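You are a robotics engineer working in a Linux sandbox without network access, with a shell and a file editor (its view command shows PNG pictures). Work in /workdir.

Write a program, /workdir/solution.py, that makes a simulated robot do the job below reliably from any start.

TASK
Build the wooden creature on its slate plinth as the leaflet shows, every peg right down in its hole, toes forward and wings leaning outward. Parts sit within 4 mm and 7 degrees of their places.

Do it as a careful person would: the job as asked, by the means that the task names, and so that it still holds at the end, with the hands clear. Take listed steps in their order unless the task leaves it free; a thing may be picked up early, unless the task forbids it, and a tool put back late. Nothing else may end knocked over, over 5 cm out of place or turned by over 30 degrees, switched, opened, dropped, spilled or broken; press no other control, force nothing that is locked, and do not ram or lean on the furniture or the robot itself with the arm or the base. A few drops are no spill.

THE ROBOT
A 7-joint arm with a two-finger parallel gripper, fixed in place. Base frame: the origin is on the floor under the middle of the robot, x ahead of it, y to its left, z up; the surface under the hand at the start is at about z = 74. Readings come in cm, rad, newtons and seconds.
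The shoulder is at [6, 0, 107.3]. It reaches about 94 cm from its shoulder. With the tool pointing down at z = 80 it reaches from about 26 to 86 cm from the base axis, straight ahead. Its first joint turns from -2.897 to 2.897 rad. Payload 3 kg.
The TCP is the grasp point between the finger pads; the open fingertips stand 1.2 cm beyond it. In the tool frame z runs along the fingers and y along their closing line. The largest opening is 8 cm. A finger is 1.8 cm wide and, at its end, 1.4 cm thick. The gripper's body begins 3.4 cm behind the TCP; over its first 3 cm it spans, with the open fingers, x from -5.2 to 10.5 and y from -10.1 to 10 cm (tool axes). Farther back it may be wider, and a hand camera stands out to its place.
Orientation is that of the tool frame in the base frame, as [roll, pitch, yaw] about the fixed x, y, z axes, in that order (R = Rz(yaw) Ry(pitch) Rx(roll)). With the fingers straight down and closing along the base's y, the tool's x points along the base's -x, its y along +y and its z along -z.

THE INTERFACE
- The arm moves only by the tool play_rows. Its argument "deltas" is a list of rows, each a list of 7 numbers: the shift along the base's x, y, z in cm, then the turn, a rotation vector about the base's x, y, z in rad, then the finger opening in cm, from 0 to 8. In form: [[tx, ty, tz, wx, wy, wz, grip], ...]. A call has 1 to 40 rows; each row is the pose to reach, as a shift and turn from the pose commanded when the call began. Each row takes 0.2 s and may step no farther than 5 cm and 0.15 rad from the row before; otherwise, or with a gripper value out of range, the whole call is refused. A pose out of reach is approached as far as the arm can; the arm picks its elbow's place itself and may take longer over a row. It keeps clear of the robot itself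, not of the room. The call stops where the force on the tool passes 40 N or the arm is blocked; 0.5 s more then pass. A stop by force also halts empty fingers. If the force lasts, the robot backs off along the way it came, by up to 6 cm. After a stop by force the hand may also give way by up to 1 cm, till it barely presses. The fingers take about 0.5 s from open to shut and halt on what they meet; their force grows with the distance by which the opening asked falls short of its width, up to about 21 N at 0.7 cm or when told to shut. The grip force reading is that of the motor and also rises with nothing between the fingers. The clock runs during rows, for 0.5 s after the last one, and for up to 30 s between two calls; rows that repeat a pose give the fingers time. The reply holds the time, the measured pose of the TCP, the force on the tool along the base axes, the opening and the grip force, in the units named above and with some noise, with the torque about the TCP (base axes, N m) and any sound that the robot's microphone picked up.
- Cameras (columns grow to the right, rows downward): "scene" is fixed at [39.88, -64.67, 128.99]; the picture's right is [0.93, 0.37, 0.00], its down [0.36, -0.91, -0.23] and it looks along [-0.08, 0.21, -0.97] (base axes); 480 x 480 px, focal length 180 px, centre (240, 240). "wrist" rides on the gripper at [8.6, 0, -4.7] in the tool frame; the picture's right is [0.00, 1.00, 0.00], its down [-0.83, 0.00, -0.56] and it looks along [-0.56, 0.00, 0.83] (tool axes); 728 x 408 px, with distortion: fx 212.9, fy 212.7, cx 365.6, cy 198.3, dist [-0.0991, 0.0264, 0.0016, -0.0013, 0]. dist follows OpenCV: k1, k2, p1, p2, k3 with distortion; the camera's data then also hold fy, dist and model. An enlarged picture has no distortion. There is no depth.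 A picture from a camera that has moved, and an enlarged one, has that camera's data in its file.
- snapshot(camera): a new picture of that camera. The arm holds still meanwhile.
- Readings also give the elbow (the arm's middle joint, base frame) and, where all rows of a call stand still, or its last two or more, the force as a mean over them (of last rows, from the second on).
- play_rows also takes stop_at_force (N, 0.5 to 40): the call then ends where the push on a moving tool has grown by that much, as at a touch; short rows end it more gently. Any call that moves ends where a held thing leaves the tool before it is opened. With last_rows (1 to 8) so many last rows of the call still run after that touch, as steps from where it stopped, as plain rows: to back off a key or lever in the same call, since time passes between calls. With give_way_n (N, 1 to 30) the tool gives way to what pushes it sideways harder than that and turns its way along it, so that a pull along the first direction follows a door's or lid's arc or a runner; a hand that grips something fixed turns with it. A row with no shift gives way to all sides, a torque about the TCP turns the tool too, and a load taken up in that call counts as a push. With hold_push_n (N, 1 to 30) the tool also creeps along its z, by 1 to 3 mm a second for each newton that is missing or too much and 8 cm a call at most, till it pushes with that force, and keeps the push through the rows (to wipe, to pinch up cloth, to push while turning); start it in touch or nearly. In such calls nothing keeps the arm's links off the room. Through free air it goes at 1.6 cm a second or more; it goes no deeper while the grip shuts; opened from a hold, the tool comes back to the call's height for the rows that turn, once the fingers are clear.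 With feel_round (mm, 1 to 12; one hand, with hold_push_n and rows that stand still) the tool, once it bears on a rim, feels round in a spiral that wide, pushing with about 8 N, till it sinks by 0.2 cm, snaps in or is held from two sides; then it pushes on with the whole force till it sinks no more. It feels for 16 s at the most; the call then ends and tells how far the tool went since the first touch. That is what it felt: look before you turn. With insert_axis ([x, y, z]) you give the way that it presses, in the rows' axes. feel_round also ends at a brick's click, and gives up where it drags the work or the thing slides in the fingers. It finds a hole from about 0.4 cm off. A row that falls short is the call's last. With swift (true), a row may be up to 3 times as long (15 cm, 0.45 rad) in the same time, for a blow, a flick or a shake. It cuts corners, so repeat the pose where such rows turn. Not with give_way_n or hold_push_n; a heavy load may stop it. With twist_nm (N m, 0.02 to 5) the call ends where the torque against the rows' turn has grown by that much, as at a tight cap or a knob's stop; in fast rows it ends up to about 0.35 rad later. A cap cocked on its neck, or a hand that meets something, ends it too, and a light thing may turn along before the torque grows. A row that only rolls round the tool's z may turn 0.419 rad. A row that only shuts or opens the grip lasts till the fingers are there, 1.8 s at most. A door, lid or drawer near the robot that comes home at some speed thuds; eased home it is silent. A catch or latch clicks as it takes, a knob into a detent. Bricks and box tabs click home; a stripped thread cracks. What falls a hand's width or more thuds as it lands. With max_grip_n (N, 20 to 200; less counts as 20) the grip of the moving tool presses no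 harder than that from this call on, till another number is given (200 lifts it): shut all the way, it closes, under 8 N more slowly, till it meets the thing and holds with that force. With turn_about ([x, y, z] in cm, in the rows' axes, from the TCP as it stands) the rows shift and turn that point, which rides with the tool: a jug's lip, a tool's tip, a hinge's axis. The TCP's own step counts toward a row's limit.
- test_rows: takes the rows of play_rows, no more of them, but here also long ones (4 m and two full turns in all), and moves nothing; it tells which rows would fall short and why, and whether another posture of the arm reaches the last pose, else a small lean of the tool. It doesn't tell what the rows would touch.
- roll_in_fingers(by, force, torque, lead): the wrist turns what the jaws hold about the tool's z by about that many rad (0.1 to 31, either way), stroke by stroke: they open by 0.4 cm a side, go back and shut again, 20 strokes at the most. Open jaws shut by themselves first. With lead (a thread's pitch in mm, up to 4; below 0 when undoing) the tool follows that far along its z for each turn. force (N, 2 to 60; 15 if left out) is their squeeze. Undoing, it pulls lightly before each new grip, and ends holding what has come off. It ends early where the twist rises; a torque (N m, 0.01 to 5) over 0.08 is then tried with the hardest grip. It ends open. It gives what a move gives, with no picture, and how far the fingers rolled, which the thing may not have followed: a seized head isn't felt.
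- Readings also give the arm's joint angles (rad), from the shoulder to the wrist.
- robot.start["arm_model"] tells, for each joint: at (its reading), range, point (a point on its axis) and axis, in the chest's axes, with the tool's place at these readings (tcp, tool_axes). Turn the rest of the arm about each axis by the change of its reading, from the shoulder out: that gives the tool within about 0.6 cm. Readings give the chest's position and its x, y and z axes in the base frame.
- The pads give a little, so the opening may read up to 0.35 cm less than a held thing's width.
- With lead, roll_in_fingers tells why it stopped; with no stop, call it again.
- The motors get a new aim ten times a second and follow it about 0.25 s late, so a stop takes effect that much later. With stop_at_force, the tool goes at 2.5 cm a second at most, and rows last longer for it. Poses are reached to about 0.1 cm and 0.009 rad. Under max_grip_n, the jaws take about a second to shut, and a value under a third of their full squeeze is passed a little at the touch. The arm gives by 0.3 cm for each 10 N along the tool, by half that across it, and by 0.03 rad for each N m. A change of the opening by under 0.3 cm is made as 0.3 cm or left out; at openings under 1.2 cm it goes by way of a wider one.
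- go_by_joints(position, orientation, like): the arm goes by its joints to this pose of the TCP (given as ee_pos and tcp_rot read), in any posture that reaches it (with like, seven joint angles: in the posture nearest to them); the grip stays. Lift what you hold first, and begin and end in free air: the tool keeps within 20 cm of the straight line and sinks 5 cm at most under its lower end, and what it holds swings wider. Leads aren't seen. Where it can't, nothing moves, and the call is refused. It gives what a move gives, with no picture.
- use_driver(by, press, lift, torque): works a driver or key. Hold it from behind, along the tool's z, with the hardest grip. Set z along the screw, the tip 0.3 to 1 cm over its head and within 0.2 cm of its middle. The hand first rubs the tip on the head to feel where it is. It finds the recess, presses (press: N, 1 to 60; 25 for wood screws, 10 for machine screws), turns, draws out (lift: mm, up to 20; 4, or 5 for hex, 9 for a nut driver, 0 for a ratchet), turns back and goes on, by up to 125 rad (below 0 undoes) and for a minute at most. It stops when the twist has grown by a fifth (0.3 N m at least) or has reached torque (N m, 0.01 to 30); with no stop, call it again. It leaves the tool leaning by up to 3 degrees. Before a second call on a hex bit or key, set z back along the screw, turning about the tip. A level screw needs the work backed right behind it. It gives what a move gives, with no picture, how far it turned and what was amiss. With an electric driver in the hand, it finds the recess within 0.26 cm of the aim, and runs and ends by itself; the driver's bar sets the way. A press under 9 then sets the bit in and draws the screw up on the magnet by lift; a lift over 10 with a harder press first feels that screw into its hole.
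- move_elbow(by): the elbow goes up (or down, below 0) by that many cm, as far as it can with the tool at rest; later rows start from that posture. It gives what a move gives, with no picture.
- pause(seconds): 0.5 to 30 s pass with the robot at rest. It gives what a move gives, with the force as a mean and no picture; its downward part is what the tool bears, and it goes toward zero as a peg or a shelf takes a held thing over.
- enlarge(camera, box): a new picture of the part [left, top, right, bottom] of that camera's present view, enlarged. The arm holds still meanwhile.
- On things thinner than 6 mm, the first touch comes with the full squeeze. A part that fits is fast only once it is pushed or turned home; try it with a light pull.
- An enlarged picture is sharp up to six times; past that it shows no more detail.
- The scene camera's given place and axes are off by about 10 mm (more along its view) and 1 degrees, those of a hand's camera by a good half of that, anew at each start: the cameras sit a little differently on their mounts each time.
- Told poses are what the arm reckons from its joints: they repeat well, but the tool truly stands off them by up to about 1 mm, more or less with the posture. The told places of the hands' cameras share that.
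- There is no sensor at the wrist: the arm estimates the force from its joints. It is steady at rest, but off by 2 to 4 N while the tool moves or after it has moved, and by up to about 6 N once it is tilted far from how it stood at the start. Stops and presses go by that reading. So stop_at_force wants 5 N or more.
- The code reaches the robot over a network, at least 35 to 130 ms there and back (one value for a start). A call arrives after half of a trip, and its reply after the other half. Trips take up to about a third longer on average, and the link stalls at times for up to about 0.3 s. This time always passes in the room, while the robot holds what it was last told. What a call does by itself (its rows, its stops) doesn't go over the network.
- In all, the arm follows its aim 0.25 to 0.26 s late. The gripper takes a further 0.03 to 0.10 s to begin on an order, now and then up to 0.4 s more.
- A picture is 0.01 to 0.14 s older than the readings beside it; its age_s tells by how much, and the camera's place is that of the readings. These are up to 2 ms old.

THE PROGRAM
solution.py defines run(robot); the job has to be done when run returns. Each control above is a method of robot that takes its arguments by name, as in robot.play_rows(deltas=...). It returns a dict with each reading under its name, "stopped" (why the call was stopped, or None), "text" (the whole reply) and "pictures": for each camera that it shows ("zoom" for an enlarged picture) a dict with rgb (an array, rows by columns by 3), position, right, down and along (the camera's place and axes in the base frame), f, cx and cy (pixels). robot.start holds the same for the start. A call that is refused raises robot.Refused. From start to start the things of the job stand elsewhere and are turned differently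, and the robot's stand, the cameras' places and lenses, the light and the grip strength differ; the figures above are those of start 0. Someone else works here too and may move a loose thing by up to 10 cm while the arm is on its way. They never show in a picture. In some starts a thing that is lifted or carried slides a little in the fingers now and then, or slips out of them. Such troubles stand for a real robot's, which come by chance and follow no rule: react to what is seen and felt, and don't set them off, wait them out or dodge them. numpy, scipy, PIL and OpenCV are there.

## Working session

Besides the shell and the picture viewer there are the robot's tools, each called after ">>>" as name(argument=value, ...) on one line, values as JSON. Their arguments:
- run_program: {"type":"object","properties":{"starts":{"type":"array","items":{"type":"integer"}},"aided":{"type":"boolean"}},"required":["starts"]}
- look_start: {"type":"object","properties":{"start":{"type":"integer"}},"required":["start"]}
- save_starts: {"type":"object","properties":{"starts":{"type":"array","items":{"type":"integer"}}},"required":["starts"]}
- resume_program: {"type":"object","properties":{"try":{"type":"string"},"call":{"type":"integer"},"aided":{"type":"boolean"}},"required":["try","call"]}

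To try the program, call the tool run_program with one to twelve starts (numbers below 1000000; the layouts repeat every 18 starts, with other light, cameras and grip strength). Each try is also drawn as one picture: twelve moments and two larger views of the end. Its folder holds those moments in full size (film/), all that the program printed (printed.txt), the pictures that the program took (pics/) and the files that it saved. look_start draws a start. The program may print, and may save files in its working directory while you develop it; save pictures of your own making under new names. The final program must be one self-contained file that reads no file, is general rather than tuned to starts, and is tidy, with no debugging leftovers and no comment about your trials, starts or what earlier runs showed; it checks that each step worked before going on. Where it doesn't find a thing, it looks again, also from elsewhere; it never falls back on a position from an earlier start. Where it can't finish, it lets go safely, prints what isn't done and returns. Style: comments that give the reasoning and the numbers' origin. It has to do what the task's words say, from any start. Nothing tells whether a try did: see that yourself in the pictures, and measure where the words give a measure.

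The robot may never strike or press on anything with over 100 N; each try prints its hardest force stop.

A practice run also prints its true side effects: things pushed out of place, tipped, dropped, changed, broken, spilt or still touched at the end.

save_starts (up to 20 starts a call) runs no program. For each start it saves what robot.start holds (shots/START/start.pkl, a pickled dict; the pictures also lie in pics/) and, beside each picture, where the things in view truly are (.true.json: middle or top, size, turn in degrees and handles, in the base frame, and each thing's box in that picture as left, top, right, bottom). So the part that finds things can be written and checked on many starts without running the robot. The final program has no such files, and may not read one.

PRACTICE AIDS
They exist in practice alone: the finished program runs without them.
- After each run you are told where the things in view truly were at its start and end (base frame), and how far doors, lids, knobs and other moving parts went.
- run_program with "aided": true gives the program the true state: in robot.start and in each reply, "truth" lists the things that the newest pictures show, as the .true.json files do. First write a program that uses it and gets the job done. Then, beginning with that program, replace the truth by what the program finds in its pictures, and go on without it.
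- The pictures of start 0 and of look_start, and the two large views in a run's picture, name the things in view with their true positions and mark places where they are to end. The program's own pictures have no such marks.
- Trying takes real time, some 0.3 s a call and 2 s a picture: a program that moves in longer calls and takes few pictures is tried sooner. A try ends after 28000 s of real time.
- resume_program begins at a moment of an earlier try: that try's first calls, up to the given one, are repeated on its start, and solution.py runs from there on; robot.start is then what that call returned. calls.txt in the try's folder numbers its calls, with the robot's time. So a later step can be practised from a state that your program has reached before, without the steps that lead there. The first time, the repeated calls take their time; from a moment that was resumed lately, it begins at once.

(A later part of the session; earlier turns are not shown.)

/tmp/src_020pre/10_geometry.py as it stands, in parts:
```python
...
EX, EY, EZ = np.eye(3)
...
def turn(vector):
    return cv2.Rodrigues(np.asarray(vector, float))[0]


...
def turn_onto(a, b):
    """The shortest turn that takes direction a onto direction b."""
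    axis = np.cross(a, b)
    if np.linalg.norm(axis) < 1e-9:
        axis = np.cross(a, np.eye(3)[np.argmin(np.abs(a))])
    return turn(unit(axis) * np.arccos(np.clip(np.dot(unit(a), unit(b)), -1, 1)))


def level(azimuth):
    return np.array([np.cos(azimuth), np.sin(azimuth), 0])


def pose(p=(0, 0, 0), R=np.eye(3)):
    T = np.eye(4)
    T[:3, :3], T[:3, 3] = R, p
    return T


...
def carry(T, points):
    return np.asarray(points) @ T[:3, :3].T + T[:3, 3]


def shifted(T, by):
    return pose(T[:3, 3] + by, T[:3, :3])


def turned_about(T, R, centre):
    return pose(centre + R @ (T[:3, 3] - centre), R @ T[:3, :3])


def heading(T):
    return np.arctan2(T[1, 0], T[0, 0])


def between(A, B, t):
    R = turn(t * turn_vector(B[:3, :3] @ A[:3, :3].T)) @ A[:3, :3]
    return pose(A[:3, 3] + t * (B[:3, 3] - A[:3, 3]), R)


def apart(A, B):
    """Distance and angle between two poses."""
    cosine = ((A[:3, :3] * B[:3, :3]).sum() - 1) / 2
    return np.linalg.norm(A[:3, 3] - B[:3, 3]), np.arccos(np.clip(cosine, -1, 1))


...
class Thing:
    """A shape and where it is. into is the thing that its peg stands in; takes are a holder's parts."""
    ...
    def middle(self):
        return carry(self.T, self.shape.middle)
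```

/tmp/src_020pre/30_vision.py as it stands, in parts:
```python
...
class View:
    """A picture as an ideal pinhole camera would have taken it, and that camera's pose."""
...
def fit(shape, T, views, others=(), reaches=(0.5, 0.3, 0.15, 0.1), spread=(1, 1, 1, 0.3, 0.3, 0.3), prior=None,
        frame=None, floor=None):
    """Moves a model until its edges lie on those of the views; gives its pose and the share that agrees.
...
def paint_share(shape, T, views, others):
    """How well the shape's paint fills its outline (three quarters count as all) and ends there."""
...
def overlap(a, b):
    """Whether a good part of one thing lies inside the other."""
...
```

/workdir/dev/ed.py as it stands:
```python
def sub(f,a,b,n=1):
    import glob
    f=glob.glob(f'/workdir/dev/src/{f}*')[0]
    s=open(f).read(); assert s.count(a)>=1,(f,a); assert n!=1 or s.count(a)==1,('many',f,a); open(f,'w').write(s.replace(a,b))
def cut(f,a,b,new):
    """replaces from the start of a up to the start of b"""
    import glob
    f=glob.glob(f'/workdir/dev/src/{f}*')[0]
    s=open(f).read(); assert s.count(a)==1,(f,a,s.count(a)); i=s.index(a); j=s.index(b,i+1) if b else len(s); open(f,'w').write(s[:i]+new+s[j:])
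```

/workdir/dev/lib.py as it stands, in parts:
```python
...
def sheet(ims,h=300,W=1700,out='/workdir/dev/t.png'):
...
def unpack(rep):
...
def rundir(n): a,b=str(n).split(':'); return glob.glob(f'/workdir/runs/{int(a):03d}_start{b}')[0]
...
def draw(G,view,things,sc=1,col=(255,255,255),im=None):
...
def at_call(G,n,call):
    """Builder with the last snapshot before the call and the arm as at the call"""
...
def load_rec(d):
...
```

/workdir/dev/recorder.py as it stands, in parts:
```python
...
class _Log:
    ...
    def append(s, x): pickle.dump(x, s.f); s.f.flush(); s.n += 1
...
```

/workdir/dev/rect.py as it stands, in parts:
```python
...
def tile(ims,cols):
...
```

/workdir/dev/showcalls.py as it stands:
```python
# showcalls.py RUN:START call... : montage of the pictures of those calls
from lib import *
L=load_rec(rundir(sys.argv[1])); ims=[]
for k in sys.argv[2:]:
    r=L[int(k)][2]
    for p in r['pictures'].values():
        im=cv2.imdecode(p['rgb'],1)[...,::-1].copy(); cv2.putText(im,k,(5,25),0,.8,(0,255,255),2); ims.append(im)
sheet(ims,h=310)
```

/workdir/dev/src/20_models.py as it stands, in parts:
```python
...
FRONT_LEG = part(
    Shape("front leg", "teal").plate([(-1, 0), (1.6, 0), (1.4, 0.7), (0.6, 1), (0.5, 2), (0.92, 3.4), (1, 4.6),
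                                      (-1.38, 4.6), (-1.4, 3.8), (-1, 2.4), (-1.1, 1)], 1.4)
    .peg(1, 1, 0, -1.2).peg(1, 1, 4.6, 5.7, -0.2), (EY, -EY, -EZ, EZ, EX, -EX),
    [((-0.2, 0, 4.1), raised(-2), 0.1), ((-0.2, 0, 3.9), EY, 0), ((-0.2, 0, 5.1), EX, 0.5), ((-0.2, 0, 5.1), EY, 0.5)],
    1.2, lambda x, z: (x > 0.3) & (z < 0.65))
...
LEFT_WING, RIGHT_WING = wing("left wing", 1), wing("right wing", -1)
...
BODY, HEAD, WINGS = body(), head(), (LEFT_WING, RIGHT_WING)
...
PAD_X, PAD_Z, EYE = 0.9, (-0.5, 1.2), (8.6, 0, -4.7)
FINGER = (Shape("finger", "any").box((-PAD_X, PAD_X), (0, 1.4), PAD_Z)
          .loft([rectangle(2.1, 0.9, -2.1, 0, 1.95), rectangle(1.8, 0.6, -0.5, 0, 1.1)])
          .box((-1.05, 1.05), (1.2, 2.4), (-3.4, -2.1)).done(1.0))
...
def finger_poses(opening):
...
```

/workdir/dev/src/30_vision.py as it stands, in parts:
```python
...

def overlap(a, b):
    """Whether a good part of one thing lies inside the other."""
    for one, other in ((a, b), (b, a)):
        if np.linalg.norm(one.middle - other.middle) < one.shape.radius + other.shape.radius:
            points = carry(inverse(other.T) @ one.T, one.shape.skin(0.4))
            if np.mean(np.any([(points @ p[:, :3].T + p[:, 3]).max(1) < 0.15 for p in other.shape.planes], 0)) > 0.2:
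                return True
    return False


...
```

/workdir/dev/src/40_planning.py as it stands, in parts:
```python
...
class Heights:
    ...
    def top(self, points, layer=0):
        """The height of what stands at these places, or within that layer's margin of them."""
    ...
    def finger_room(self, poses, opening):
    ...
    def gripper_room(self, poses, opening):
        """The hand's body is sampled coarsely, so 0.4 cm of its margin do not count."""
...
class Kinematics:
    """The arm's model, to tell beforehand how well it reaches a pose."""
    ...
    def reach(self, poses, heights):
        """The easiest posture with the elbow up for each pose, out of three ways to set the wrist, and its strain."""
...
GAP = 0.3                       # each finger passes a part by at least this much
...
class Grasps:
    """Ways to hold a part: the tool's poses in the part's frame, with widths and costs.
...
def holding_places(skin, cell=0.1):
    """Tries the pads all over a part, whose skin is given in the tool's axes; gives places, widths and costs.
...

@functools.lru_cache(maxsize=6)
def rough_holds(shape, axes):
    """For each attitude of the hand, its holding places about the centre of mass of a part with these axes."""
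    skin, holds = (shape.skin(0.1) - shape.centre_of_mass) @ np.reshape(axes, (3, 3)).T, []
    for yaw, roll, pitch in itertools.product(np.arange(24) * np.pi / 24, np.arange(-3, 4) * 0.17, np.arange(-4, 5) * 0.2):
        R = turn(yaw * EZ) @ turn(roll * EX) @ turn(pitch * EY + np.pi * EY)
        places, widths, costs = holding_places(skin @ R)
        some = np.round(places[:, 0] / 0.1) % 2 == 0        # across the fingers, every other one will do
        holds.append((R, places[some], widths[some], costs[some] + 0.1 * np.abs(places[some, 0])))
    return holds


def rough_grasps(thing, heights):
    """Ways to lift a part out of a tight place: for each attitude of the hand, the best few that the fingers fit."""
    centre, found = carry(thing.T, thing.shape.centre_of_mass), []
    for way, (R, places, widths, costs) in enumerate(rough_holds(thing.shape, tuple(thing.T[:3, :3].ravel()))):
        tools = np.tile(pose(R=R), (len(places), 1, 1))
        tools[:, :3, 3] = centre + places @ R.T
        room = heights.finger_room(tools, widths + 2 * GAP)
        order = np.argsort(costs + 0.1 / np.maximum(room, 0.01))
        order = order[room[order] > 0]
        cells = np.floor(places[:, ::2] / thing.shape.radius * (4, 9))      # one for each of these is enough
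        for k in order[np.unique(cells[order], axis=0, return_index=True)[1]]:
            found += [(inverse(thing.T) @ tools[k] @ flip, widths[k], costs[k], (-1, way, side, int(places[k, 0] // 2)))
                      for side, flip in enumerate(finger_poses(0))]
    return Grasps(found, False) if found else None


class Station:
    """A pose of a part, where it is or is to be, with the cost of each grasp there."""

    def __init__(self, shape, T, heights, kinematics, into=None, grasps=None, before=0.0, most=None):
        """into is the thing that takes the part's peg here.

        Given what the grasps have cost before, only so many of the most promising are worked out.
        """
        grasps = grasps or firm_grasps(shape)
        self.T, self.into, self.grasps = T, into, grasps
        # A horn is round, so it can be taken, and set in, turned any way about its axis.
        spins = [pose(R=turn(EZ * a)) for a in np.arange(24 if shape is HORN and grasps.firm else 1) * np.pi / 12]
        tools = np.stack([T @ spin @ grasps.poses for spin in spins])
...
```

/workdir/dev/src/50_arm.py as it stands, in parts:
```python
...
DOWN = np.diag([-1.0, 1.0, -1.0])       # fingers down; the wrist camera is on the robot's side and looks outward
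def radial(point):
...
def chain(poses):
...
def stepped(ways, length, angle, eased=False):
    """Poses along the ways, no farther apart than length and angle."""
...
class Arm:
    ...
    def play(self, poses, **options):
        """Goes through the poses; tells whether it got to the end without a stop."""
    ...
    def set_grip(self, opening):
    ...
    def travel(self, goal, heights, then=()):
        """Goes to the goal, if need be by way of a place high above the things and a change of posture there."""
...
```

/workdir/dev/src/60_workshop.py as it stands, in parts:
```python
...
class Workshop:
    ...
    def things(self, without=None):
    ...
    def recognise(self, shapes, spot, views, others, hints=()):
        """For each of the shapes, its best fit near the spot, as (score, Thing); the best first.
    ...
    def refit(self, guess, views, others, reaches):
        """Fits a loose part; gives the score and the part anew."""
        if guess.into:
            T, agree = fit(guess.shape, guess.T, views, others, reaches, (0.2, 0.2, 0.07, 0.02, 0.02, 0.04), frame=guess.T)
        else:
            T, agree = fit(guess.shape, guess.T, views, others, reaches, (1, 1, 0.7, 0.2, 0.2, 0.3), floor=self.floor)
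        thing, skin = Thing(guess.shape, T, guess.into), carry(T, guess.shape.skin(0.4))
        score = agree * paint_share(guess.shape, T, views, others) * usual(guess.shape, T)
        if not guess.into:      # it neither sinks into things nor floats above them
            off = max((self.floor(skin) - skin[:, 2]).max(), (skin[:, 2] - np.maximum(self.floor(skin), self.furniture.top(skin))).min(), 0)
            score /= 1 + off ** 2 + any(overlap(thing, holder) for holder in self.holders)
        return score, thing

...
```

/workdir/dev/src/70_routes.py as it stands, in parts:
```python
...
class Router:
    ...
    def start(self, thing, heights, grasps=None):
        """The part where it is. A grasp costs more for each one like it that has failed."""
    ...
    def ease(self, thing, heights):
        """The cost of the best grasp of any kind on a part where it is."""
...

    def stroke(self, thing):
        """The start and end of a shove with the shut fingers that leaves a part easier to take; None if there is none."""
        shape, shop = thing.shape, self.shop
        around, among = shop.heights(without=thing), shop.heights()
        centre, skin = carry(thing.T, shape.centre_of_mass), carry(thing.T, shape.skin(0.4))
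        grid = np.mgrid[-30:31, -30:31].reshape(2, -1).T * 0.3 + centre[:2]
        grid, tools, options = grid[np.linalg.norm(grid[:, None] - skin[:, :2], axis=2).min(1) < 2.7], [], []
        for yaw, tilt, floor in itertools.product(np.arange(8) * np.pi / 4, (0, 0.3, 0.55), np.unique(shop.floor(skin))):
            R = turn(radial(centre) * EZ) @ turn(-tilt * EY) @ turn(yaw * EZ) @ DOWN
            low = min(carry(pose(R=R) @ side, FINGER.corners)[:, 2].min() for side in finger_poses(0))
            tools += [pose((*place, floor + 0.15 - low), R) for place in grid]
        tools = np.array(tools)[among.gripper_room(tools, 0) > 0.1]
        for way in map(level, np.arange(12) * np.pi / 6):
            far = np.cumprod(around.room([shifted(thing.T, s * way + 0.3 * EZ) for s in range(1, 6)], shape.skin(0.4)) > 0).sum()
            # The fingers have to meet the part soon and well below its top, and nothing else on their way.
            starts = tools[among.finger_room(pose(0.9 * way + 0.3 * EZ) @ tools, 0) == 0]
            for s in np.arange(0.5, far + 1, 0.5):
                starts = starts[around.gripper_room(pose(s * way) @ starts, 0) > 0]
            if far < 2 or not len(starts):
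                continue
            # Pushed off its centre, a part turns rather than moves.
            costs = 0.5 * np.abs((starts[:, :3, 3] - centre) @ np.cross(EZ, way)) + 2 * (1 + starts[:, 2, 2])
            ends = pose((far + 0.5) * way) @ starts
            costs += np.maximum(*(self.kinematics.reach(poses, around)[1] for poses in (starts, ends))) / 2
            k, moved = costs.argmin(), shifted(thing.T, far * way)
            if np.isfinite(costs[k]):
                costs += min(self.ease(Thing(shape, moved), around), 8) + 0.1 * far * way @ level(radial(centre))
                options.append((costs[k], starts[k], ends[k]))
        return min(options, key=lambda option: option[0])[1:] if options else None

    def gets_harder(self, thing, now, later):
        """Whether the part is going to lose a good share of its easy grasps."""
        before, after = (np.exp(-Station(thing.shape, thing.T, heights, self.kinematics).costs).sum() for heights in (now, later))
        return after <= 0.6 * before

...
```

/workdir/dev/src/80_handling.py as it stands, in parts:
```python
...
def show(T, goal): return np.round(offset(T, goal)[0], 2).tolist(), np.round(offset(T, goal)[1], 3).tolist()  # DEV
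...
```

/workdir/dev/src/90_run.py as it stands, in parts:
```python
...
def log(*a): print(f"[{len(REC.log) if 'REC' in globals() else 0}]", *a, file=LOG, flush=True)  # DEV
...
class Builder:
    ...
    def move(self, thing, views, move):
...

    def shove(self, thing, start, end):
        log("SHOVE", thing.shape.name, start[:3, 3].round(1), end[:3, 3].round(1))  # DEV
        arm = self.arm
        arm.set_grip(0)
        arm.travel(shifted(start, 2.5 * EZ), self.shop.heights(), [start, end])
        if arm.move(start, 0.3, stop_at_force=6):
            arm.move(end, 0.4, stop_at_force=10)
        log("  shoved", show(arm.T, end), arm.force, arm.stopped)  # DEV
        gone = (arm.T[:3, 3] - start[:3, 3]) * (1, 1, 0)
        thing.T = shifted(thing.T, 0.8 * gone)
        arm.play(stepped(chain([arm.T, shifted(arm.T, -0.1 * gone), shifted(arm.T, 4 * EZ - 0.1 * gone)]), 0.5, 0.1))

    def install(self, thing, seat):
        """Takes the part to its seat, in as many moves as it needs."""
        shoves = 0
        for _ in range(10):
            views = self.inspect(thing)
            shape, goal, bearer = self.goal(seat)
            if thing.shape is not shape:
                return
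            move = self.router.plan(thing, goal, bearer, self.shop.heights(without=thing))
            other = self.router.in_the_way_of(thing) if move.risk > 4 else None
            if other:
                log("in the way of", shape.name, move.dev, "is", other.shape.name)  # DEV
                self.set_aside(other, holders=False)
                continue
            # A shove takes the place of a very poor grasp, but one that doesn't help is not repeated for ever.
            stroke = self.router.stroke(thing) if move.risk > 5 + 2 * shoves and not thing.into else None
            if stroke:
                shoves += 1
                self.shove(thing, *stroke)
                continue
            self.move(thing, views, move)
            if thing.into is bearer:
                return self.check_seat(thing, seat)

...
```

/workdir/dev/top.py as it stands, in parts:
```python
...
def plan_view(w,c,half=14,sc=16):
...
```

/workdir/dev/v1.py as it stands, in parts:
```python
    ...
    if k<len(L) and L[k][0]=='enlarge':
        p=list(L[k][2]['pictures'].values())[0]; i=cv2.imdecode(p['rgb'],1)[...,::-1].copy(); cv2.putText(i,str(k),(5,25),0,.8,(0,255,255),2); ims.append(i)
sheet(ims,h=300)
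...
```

```bash
cd /workdir/dev; cp -r src src_bak_033; cat > e1.py <<'E'
from ed import *
cut('40','@functools.lru_cache(maxsize=6)\ndef rough_holds','class Station:','''@functools.lru_cache(maxsize=6)
def rough_holds(shape, down):
    """For each attitude of the hand, its holding places on a part that lies with this way down; all in the part's frame."""
    skin, holds = shape.skin(0.1) - shape.centre_of_mass, []
    for yaw, roll, pitch in itertools.product(np.arange(24) * np.pi / 24, np.arange(-3, 4) * 0.17, np.arange(-4, 5) * 0.2):
        R = turn_onto(-EZ, down) @ turn(yaw * EZ) @ turn(roll * EX) @ turn(pitch * EY + np.pi * EY)
        places, widths, costs = holding_places(skin @ R)
        some = np.round(places[:, 0] / 0.1) % 2 == 0        # across the fingers, every other one will do
        holds.append((R, places[some], widths[some], costs[some] + 0.1 * np.abs(places[some, 0])))
    return holds


def rough_grasps(thing, heights):
    """Ways to lift a part out of a tight place: for each attitude of the hand, the best few that the fingers fit."""
    shape, found = thing.shape, []
    for way, (R, places, widths, costs) in enumerate(rough_holds(shape, tuple(-thing.T[2, :3].round(2)))):
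        tools = np.tile(pose(R=R), (len(places), 1, 1))
        tools[:, :3, 3] = shape.centre_of_mass + places @ R.T
        room = heights.finger_room(thing.T @ tools, widths + 2 * GAP)
        order = np.argsort(costs + 0.1 / np.maximum(room, 0.01))
        order = order[room[order] > 0]
        cells = np.floor(places[:, ::2] / shape.radius * (4, 9))        # one for each of these is enough
        for k in order[np.unique(cells[order], axis=0, return_index=True)[1]]:
            found += [(tools[k] @ flip, widths[k], costs[k], (-1, way, side, int(places[k, 0] // 2)))
                      for side, flip in enumerate(finger_poses(0))]
    return Grasps(found, False) if found else None


def pushed(thing, point, way, heights):
    """How far, up to 5 cm, a finger that does not slip can push a part at this point, and the part's pose then.

    By the usual model of slow pushing, it turns the more, the farther the push passes its centre.
    """
    shape, T, skin = thing.shape, thing.T, thing.shape.skin(0.4)
    spread = np.mean(np.sum(((skin - shape.centre_of_mass) @ T[:2, :3].T) ** 2, 1))

    def sunk(T):
        points = carry(T, skin)
        return np.sum(heights.top(points) > points[:, 2] + 0.3)

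    for gone in np.arange(0, 5, 0.5):
        lever = (point - carry(T, shape.centre_of_mass)) * (1, 1, 0)
        spin = 0.5 * np.cross(lever, way) / (spread + lever @ lever)
        steps = (shifted(turned_about(T, turn(share * spin), point), 0.5 * way) for share in (1, 0.5, 0))
        step = next((step for step in steps if sunk(step) <= sunk(thing.T)), None)      # held back, it turns less
        if step is None:
            return gone, T
        T, point = step, point + 0.5 * way
    return 5.0, T


''')
cut('70','    def stroke(self, thing):','    def gets_harder','''    def finger_stands(self, thing):
        """Ways to stand a finger beside a part, the other one next to it or well away: poses, openings and its tips."""
        shop, skin, stands = self.shop, carry(thing.T, thing.shape.skin(0.4)), []
        grid = np.mgrid[-30:31, -30:31].reshape(2, -1).T * 0.3 + thing.middle[:2]
        grid = grid[np.abs(np.linalg.norm(grid[:, None] - skin[:, :2], axis=2).min(1) - 1.6) < 0.7]
        heights = shop.heights()
        for yaw, pitch, floor, (opening, aside) in itertools.product(
                np.arange(8) * np.pi / 4, (0, 0.3, -0.3, 0.55, -0.55), np.unique(shop.floor(skin)), ((0, 0), (8, 4.7), (8, -4.7))):
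            R = turn((heading(shop.board) + yaw) * EZ) @ turn(pitch * EY) @ DOWN
            if R[:, 2] @ level(radial(thing.middle)) > -0.05:
                tips, tools = np.insert(grid, 2, floor + 0.15, 1), np.tile(pose(R=R), (len(grid), 1, 1))
                tools[:, :3, 3] = tips - R @ (0, aside, PAD_Z[1]) + PAD_X * abs(R[2, 0]) * EZ
                stands += [(tools[k], opening, tips[k]) for k in np.flatnonzero(heights.gripper_room(tools, opening) > 0.1)]
        return stands

    def stroke(self, thing):
        """A shove that leaves a part easier to take: its start, end and opening, and the part's pose after it; or None."""
        around, skin = self.shop.heights(without=thing), carry(thing.T, thing.shape.skin(0.4))
        stands, options = self.finger_stands(thing), []
        if not stands:
            return None
        tools, openings, tips = map(np.array, zip(*stands))
        places, place = np.unique(tips, axis=0, return_inverse=True)
        for way in map(level, np.arange(12) * np.pi / 6):
            ahead, aside, above = np.moveaxis((skin - places[:, None]) @ np.c_[way, np.cross(EZ, way), EZ], -1, 0)
            # The finger has to meet the part soon, with its middle, and well below the part's top.
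            ahead[(ahead < 0) | (np.abs(aside) > 0.6) | (above < 0.25)] = np.inf
            gaps, points = (ahead.min(1) - 0.8)[place.ravel()], skin[ahead.argmin(1)][place.ravel()]
            cells = np.floor(points[:, :2] / 2)
            for cell in np.unique(cells[gaps < 1.5], axis=0):
                some = np.flatnonzero((cells == cell).all(1) & (gaps < 1.5))
                far, T = pushed(thing, points[some].mean(0), way, around)
                for s in np.arange(0.5, far + 1.5, 0.5):
                    some = some[around.gripper_room(pose(s * way) @ tools[some], openings[some]) > 0]
                if far < 2 or not len(some):
                    continue
                some = some[np.argsort(gaps[some])]
                some = some[np.unique(tools[some, :3, 0].round(2), axis=0, return_index=True)[1]]
                ends = np.array([shifted(tools[k], (far + gaps[k]) * way) for k in some])
                costs = np.maximum(*(self.kinematics.reach(poses, around)[1] for poses in (tools[some], ends))) / 2
                k, moved = costs.argmin(), carry(T, thing.shape.skin(0.4))
                crowded = np.mean(around.top(moved, -1) > moved[:, 2].min() + 0.3)
                beyond = max(np.linalg.norm(moved.mean(0)[:2] - Kinematics.SHOULDER[:2]) - 70, 0)
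                options.append((costs[k] + 3 * crowded + 0.15 * beyond, tools[some[k]], ends[k], openings[some[k]], T))
        options = sorted((option for option in options if np.isfinite(option[0])), key=lambda option: option[0])[:10]
        self.dev_options = options  # DEV
        return min(options, key=lambda o: o[0] + min(self.ease(Thing(thing.shape, o[4]), around), 8))[1:] if options else None

''')
cut('90','    def shove(self, thing, start, end):','    def install','''    def shove(self, thing, start, end, opening, T):
        log("SHOVE", thing.shape.name, start[:3, 3].round(1), end[:3, 3].round(1), opening)  # DEV
        arm = self.arm
        arm.set_grip(opening)
        arm.travel(shifted(start, 3 * EZ), self.shop.heights(), [start, end])
        if arm.move(start, 0.3, stop_at_force=6):
            arm.move(end, 0.4, stop_at_force=10)
        log("  shoved", show(arm.T, end), arm.force, arm.stopped)  # DEV
        gone = (arm.T[:3, 3] - start[:3, 3]) * (1, 1, 0)
        thing.T = between(thing.T, T, np.linalg.norm(gone) / apart(start, end)[0])
        arm.play(stepped(chain([arm.T, shifted(arm.T, -0.1 * gone), shifted(arm.T, 4 * EZ - 0.1 * gone)]), 0.5, 0.1))

''')
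E
PYTHONPATH=. python e1.py; cat > v2.py <<'E'
from top import *
import time
b=at_call(G,'32:19',1128); w=b.shop; R=b.router
t=[t for t in w.parts if t.shape is RIGHT_WING][0]
L=load_rec(rundir('32:19'))
V=[View(unpack(L[k][2])['pictures']['zoom'],w.camera.mount,w.camera.grey) for k in (1120,1123,1127)]
s2,t2=w.recognise([RIGHT_WING],t.middle,V,w.things(without=t))[0]; print(s2,t2.middle)
ims=[]
for T in (t.T,t2.T):
    t.T=T; H=w.heights(without=t); t0=time.time(); best=R.stroke(t); print('time',time.time()-t0); c=t.middle
    for o in R.dev_options[:7]:
        t.T=o[4]; e=R.ease(t,H); im,px=plan_view(w,c,10,12); t.T=T
        for X in t.shape.pieces: cv2.polylines(im,[cv2.convexHull(px(carry(T,X[0])))],True,(255,255,255))
        for P,col in ((o[1],(0,255,0)),(o[2],(0,0,255))):
            for F in finger_poses(o[3]): cv2.polylines(im,[cv2.convexHull(px(carry(P@F,FINGER.pieces[0][0])))],True,col)
        cv2.putText(im,'%.1f e%.1f %s'%(o[0],e,'*'*(o[1] is best[0])),(5,20),0,.55,(0,0,0),2); ims.append(im)
sheet(ims,h=238)
E
OMP_NUM_THREADS=1 python v2.py
```

```text
0.8856927909190621 [71.191 51.704 74.65 ]
time 8.282160758972168
time 8.9794602394104
```

View /workdir/dev/t.png

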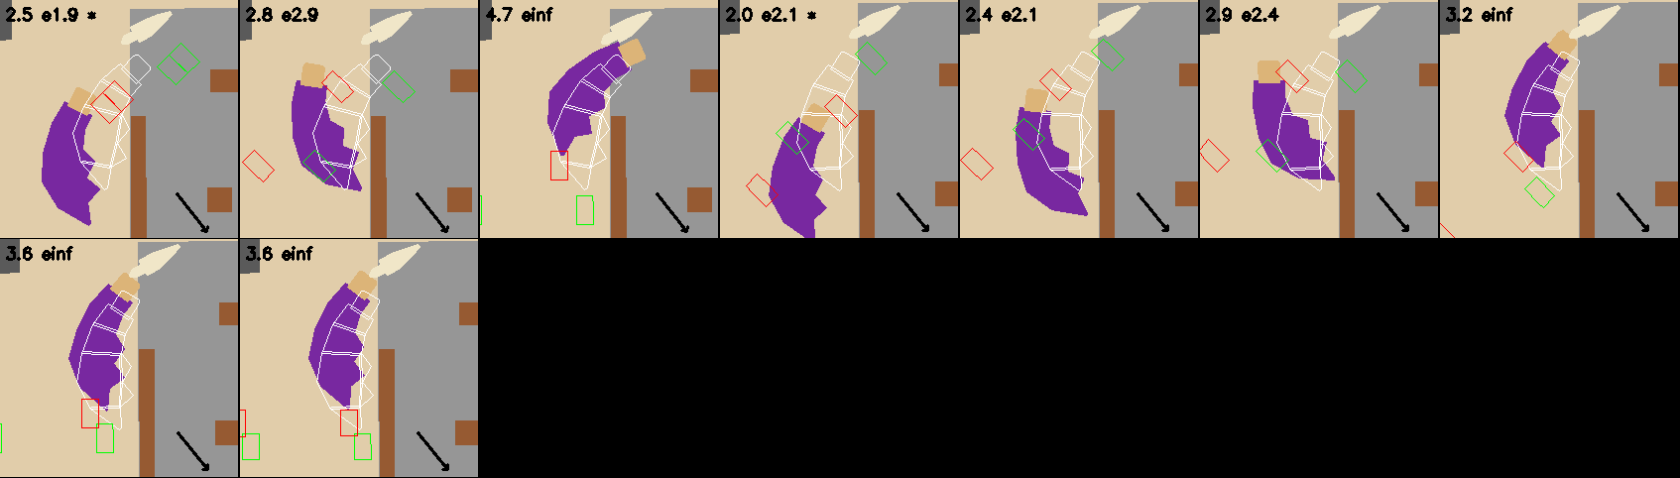

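```bash
cd /workdir/dev; cat > v3.py <<'E'
from top import *
import time
b=at_call(G,'32:19',905); w=b.shop; R=b.router
L=load_rec(rundir('32:19'))
def views(a,b): return [View(unpack(L[k][2])['pictures']['zoom'],w.camera.mount,w.camera.grey) for k in range(a,b) if L[k][0]=='enlarge']
V=views(858,868); t=[t for t in w.parts if t.shape is LEFT_WING][0]; print(t.T,t.middle)
oth=w.things(without=t)
f=w.recognise(list(WINGS),t.middle,V,oth,[t]); print([(s,x.shape.name,x.middle) for s,x in f])
ims=[draw(G,v,[f[0][1]]) for v in V]+[draw(G,v,[f[1][1]]) for v in V]
b2=at_call(G,'32:19',1017); t2=[t for t in b2.shop.parts if t.shape is LEFT_WING][0]; s,t2=w.refit(t2,V,oth,(.3,.15)); print(s,t2.T)
ims+=[draw(G,v,[t2]) for v in V]
sheet(ims,h=310)
E
OMP_NUM_THREADS=1 python v3.py; sed -n 225,275p ../runs/032_start19/log.txt >/dev/null; grep -E '^\[(10[0-9]|2[2-7][0-9])\]' ../runs/032_start19/log.txt | grep -v elbow | cut -c1-200
```

```text
[100]   felt ([0.46, 0.12, -0.22], [0.009, -0.008, 0.003]) [-4.5  0.7  1.7] stopped in row 2: it sank and bears again, or is held from two sides; the commanded pose is now the measured one
[100] TROUBLE the front leg slipped out of the fingers
[109]   forgets front leg [64.8 27.7 76.8]
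[109] searched, lacking []
[220]     by joints
[224]     by way out
[227]     by joints
[233] SEAT front leg 3 0.94 ([0.01, -0.02, -0.0], [-0.001, 0.003, 0.003])
[242] inspect front leg 3 [('front leg', 0.49)]
[242] TROUBLE the front leg is not where it was
[248] searched, lacking []
[257] inspect front leg 3 [('front leg', 0.66)]
[257]   moved by ([-0.09, 0.11, -0.03], [-0.129, -0.028, 2.74]) [64.66 22.88 75.91]
[257] MOVE front leg 10.5 p-1 w2.5 g2.5 t10/28 c0.3/0.6 table
[261]   before grasp 0.81 ([0.04, -0.02, -0.01], [-0.002, -0.004, 0.002])
[267]   at grasp ([-0.08, 0.04, -0.05], [-0.0, -0.0, -0.001]) [ 1.  -0.4  2.2]
[268]   shut 0.68 2.45 [ 0.  -2.4  2.1]
[268] TROUBLE the fingers did not close on the front leg as they should
[276]   forgets front leg [64.7 22.9 75.9]
[276] searched, lacking []Traceback (most recent call last):
  File "/workdir/dev/v3.py", line 6, in <module>
    V=views(858,868); t=[t for t in w.parts if t.shape is LEFT_WING][0]; print(t.T,t.middle)
                        ~~~~~~~~~~~~~~~~~~~~~~~~~~~~~~~~~~~~~~~~~~~~^^^
IndexError: list index out of range
```

View /workdir/dev/t.png

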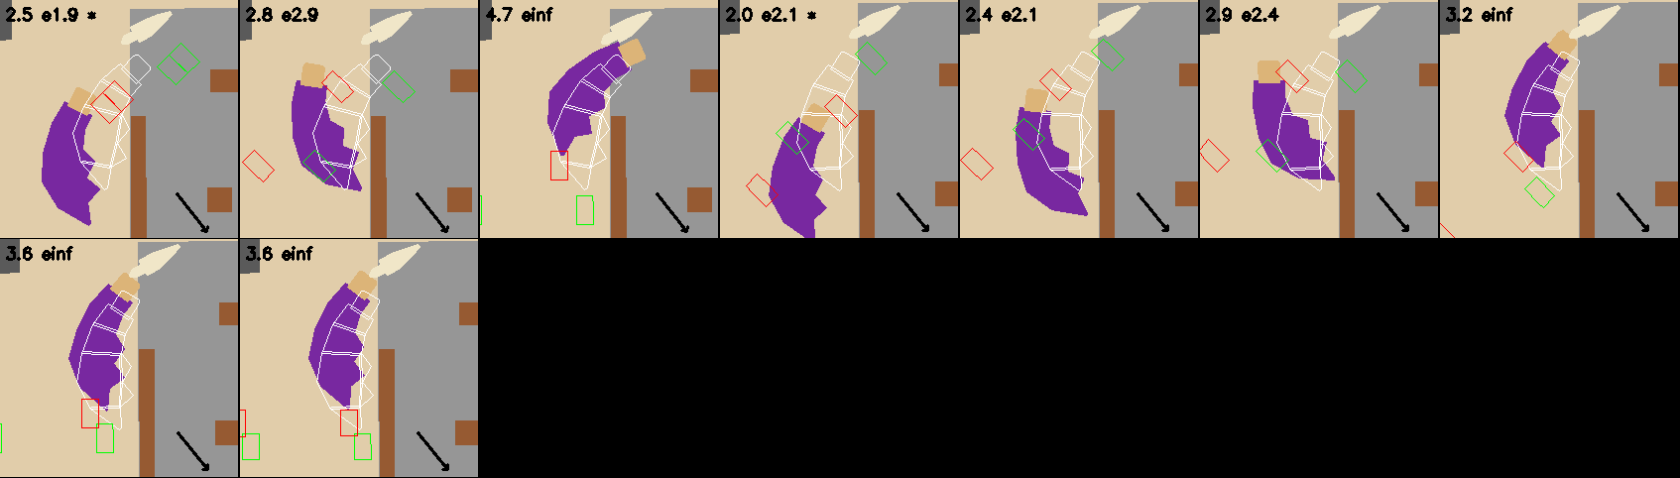

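```bash
cd /workdir/dev; cat > v3.py <<'E'
from top import *
import time
b=at_call(G,'32:19',1017); w=b.shop; R=b.router
L=load_rec(rundir('32:19'))
def views(a,b): return [View(unpack(L[k][2])['pictures']['zoom'],w.camera.mount,w.camera.grey) for k in range(a,b) if L[k][0]=='enlarge']
V=views(858,868); t=[t for t in w.parts if t.shape is LEFT_WING][0]; print(t.T,t.middle)
oth=w.things(without=t)
f=w.recognise(list(WINGS),t.middle,V,oth); print([(s,x.shape.name,x.middle) for s,x in f])
ims=[draw(G,v,[f[0][1]]) for v in V]
s,t2=w.refit(t,V,oth,(.3,.15)); print(s,t2.T)
for sh in WINGS:
  for r in ((.7,.4,.25,.15),(.3,.15)):
    T,a=fit(sh,t2.T,V,oth,r,(1, 1, 0.7, 0.2, 0.2, 0.3), floor=w.floor); print(sh.name,a,paint_share(sh,T,V,oth),[overlap(Thing(sh,T),h) for h in w.holders].count(True),w.refit(Thing(sh,t2.T),V,oth,r)[0])
ims+=[draw(G,v,[t2]) for v in V]
b=at_call(G,'32:19',257); w=b.shop
V=views(249,257); t=[t for t in w.parts if t.shape is FRONT_LEG and not t.seat][0]
f=w.recognise([FRONT_LEG],t.middle,V,w.things(without=t),[t]); print(f[0][0],f[0][1].T)
ims+=[draw(G,v,[f[0][1]]) for v in V]
sheet(ims,h=310)
E
OMP_NUM_THREADS=1 python v3.py
```

```text
Traceback (most recent call last):
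  File "/workdir/dev/v3.py", line 6, in <module>
    V=views(858,868); t=[t for t in w.parts if t.shape is LEFT_WING][0]; print(t.T,t.middle)
                        ~~~~~~~~~~~~~~~~~~~~~~~~~~~~~~~~~~~~~~~~~~~~^^^
IndexError: list index out of range
```

View /workdir/dev/t.png

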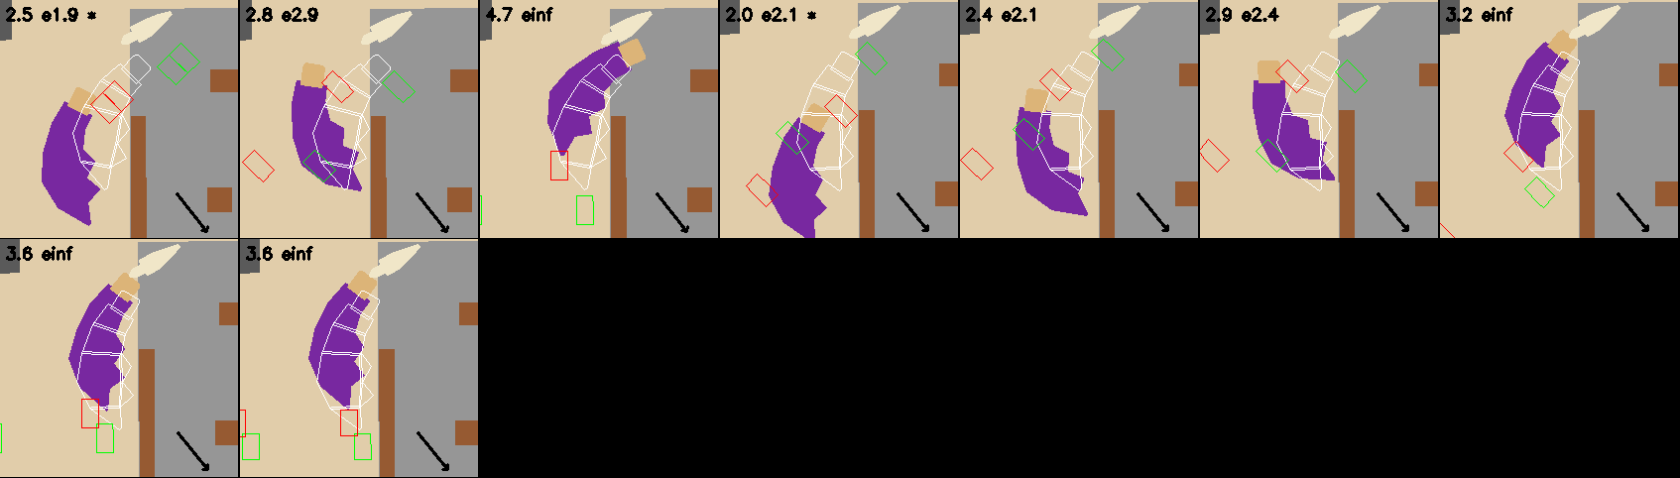

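```bash
cd /workdir/dev; cat > v3.py <<'E'
from top import *
import time
b=at_call(G,'32:19',1017); w=b.shop; R=b.router
L=load_rec(rundir('32:19'))
def views(a,b): return [View(unpack(L[k][2])['pictures']['zoom'],w.camera.mount,w.camera.grey) for k in range(a,b) if L[k][0]=='enlarge']
w.parts=[t for t in w.parts if t.shape not in WINGS]; oth=w.things(); spot=np.array([64.7,33.1,76.2])
for a,c in ((858,868),(894,905),(1009,1017)):
    V=views(a,c); f=w.recognise(list(WINGS),spot,V,oth); print(a,len(V),[(round(s,2),x.shape.name,x.middle,x.T[2,:3]) for s,x in f])
V=views(858,868); f=w.recognise(list(WINGS),spot,V,oth)
ims=[draw(G,v,[f[0][1]]) for v in V]
t2=f[0][1]
for sh,T0 in [(x.shape,x.T) for s,x in f]:
  for r in ((.7,.4,.25,.15),(.3,.15)):
    T,a=fit(sh,T0,V,oth,r,(1, 1, 0.7, 0.2, 0.2, 0.3), floor=w.floor); print(sh.name,a,paint_share(sh,T,V,oth),[overlap(Thing(sh,T),h) for h in w.holders].count(True),w.refit(Thing(sh,T0),V,oth,r)[0])
ims+=[draw(G,v,[f[1][1]]) for v in V]
b=at_call(G,'32:19',257); w=b.shop
V=views(249,257); t=[t for t in w.parts if t.shape is FRONT_LEG and not t.seat][0]
f=w.recognise([FRONT_LEG],t.middle,V,w.things(without=t),[t]); print(f[0][0],f[0][1].T)
ims+=[draw(G,v,[f[0][1]]) for v in V]
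sheet(ims,h=310)
E
OMP_NUM_THREADS=1 python v3.py
```

```text
858 3 [(np.float64(0.7), 'right wing', array([64.736, 33.101, 76.401]), array([-0.01 , -0.961, -0.278])), (np.float64(0.49), 'left wing', array([64.659, 33.218, 75.898]), array([-0.008, -0.963,  0.271]))]
894 3 [(np.float64(0.49), 'left wing', array([64.647, 33.212, 75.895]), array([-0.009, -0.963,  0.27 ])), (np.float64(0.35), 'right wing', array([64.725, 33.098, 76.399]), array([-0.012, -0.96 , -0.279]))]
1009 3 [(np.float64(0.98), 'left wing', array([64.656, 33.205, 75.9  ]), array([-0.005, -0.962,  0.272])), (np.float64(0.69), 'right wing', array([64.731, 33.087, 76.396]), array([-0.004, -0.961, -0.276]))]
right wing 0.7032085561497327 0.9942653073215885 0 0.698230114379223
right wing 0.7072192513368984 0.9942644274590435 0 0.7021788277954993
left wing 0.9847222222222223 1.0 1 0.4921029866534923
left wing 0.9847222222222223 1.0 1 0.4921000899439534
0.6569334370796469 [[-0.816  0.343  0.466 63.714]
 [-0.381  0.287 -0.879 24.9  ]
 [-0.435 -0.894 -0.103 76.157]
 [ 0.     0.     0.     1.   ]]
```

View /workdir/dev/t.png

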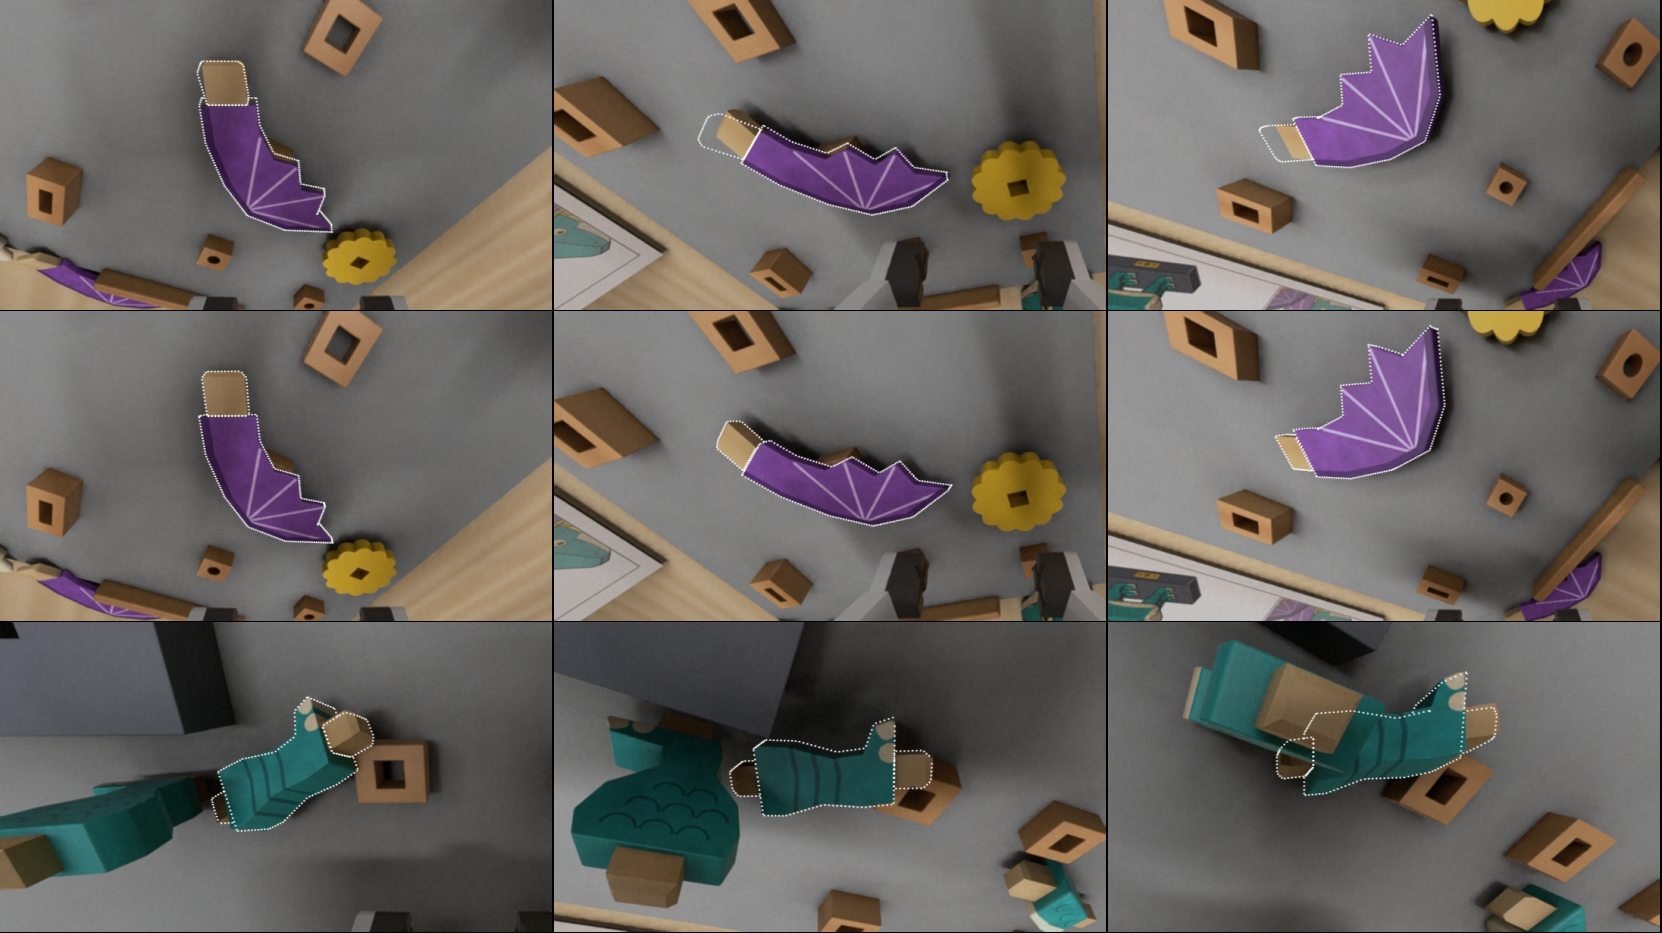

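```bash
cd /workdir/dev; cat > e1.py <<'E'
from ed import *
sub('30','''def overlap(a, b):
    """Whether a good part of one thing lies inside the other."""''','''def overlap(a, b, margin=0.15):
    """Whether a good part of one thing lies inside the other, which is widened by the margin."""''')
sub('30',".max(1) < 0.15 for p",".max(1) < margin for p")
sub('60',"overlap(thing, holder) for holder","overlap(thing, holder, -0.1) for holder")
E
PYTHONPATH=. python e1.py
grep -E '^\[(4[6-9][0-9]|5[0-6][0-9])\]' ../runs/032_start34/log.txt | grep -v elbow | cut -c1-200; python showcalls.py 32:34 466 473 476 485 491
```

```text
[465] inspect red crest 3 [('red crest', 0.89)]
[465]   moved by ([0.02, -0.02, -0.02], [0.008, -0.007, -0.025]) [ 21.11 -70.79  77.15]
[465] MOVE red crest 3.1 p0 w0.7 g0.3 t1/0 c0.1/0.1 body
[469]   before grasp 0.8 ([0.0, 0.0, -0.01], [0.01, -0.004, 0.0])
[471]   at grasp ([-0.02, 0.02, -0.01], [-0.003, -0.002, -0.002]) [-2.5 -1.9  0.4]
[472]   shut 0.62 0.68 [ 9.8 -1.3  1.8]
[474]   in hand 0.35 ([0.02, 0.03, 0.01], [-0.001, 0.002, 0.003]) 0.62
[474]   slid? 0.77 ([0.31, -0.02, 0.55], [0.001, 0.015, -0.003]) TAKEN
[477]   in hand 0.72 ([0.02, -0.01, -0.03], [-0.002, 0.006, -0.002]) 0.62
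[477]   slid? 0.88 ([0.24, 0.0, -0.16], [-0.008, -0.02, -0.0]) TAKEN
[477]   bearer 0.13 ([-0.01, 0.02, -0.01], [-0.0, 0.0, -0.003])
[477]   nudged? 0.21 ([0.07, 0.56, -0.0], [0.0, -0.0, 0.063])
[477] TROUBLE the body is not where it was
[482]   opened 2.32 [-1.5 -1.3 -0.8]
[492] PLINTH 0.39 ([-0.56, -0.39, 0.0], [0.0, -0.0, -0.049])
[504] review body 0.09 ([-0.01, -0.01, 0.03], [0.013, -0.002, 0.013])
[513] SEAT body 3 0.1 ([0.08, -0.04, 0.05], [0.018, -0.019, 0.006])
[513] review hind leg 0.87 ([-0.07, 0.03, -0.01], [0.001, 0.0, -0.003])
[513] review hind leg 0.21 ([-0.05, -0.07, 0.05], [0.002, 0.005, 0.004])
[522] SEAT hind leg 3 0.27 ([-0.08, 0.09, 0.2], [-0.044, -0.013, -0.034])
[522] review front leg 0.24 ([-0.01, -0.08, -0.03], [-0.008, -0.002, 0.003])
[531] SEAT front leg 3 0.19 ([0.1, 0.06, -0.07], [-0.035, -0.018, -0.005])
[531] review front leg 0.2 ([-0.0, -0.05, 0.0], [-0.002, 0.0, -0.001])
[540] SEAT front leg 3 0.21 ([0.02, 0.0, 0.02], [0.003, -0.002, 0.005])
[546]   forgets front leg [ 41.  -39.4  79.4]
[546]   forgets orange crest [ 14.4 -64.8  76.6]
[546]   forgets front leg [ 43.2 -41.6  79.5]
[546]   forgets hind leg [ 35.5 -44.8  79.7]
[567]   forgets tail [ 39.6 -66.4  79.7]
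[567]   forgets neck [ 77.7 -35.1  75.9]
[567]   forgets left wing [ 28.6 -73.   76.1]
[567]   forgets ruff [ 55.5 -23.7  75.9]
[567]   forgets horn [ 64.5 -16.4  75.3]
[567]   forgets horn [ 77.7 -29.7  75.3]
```

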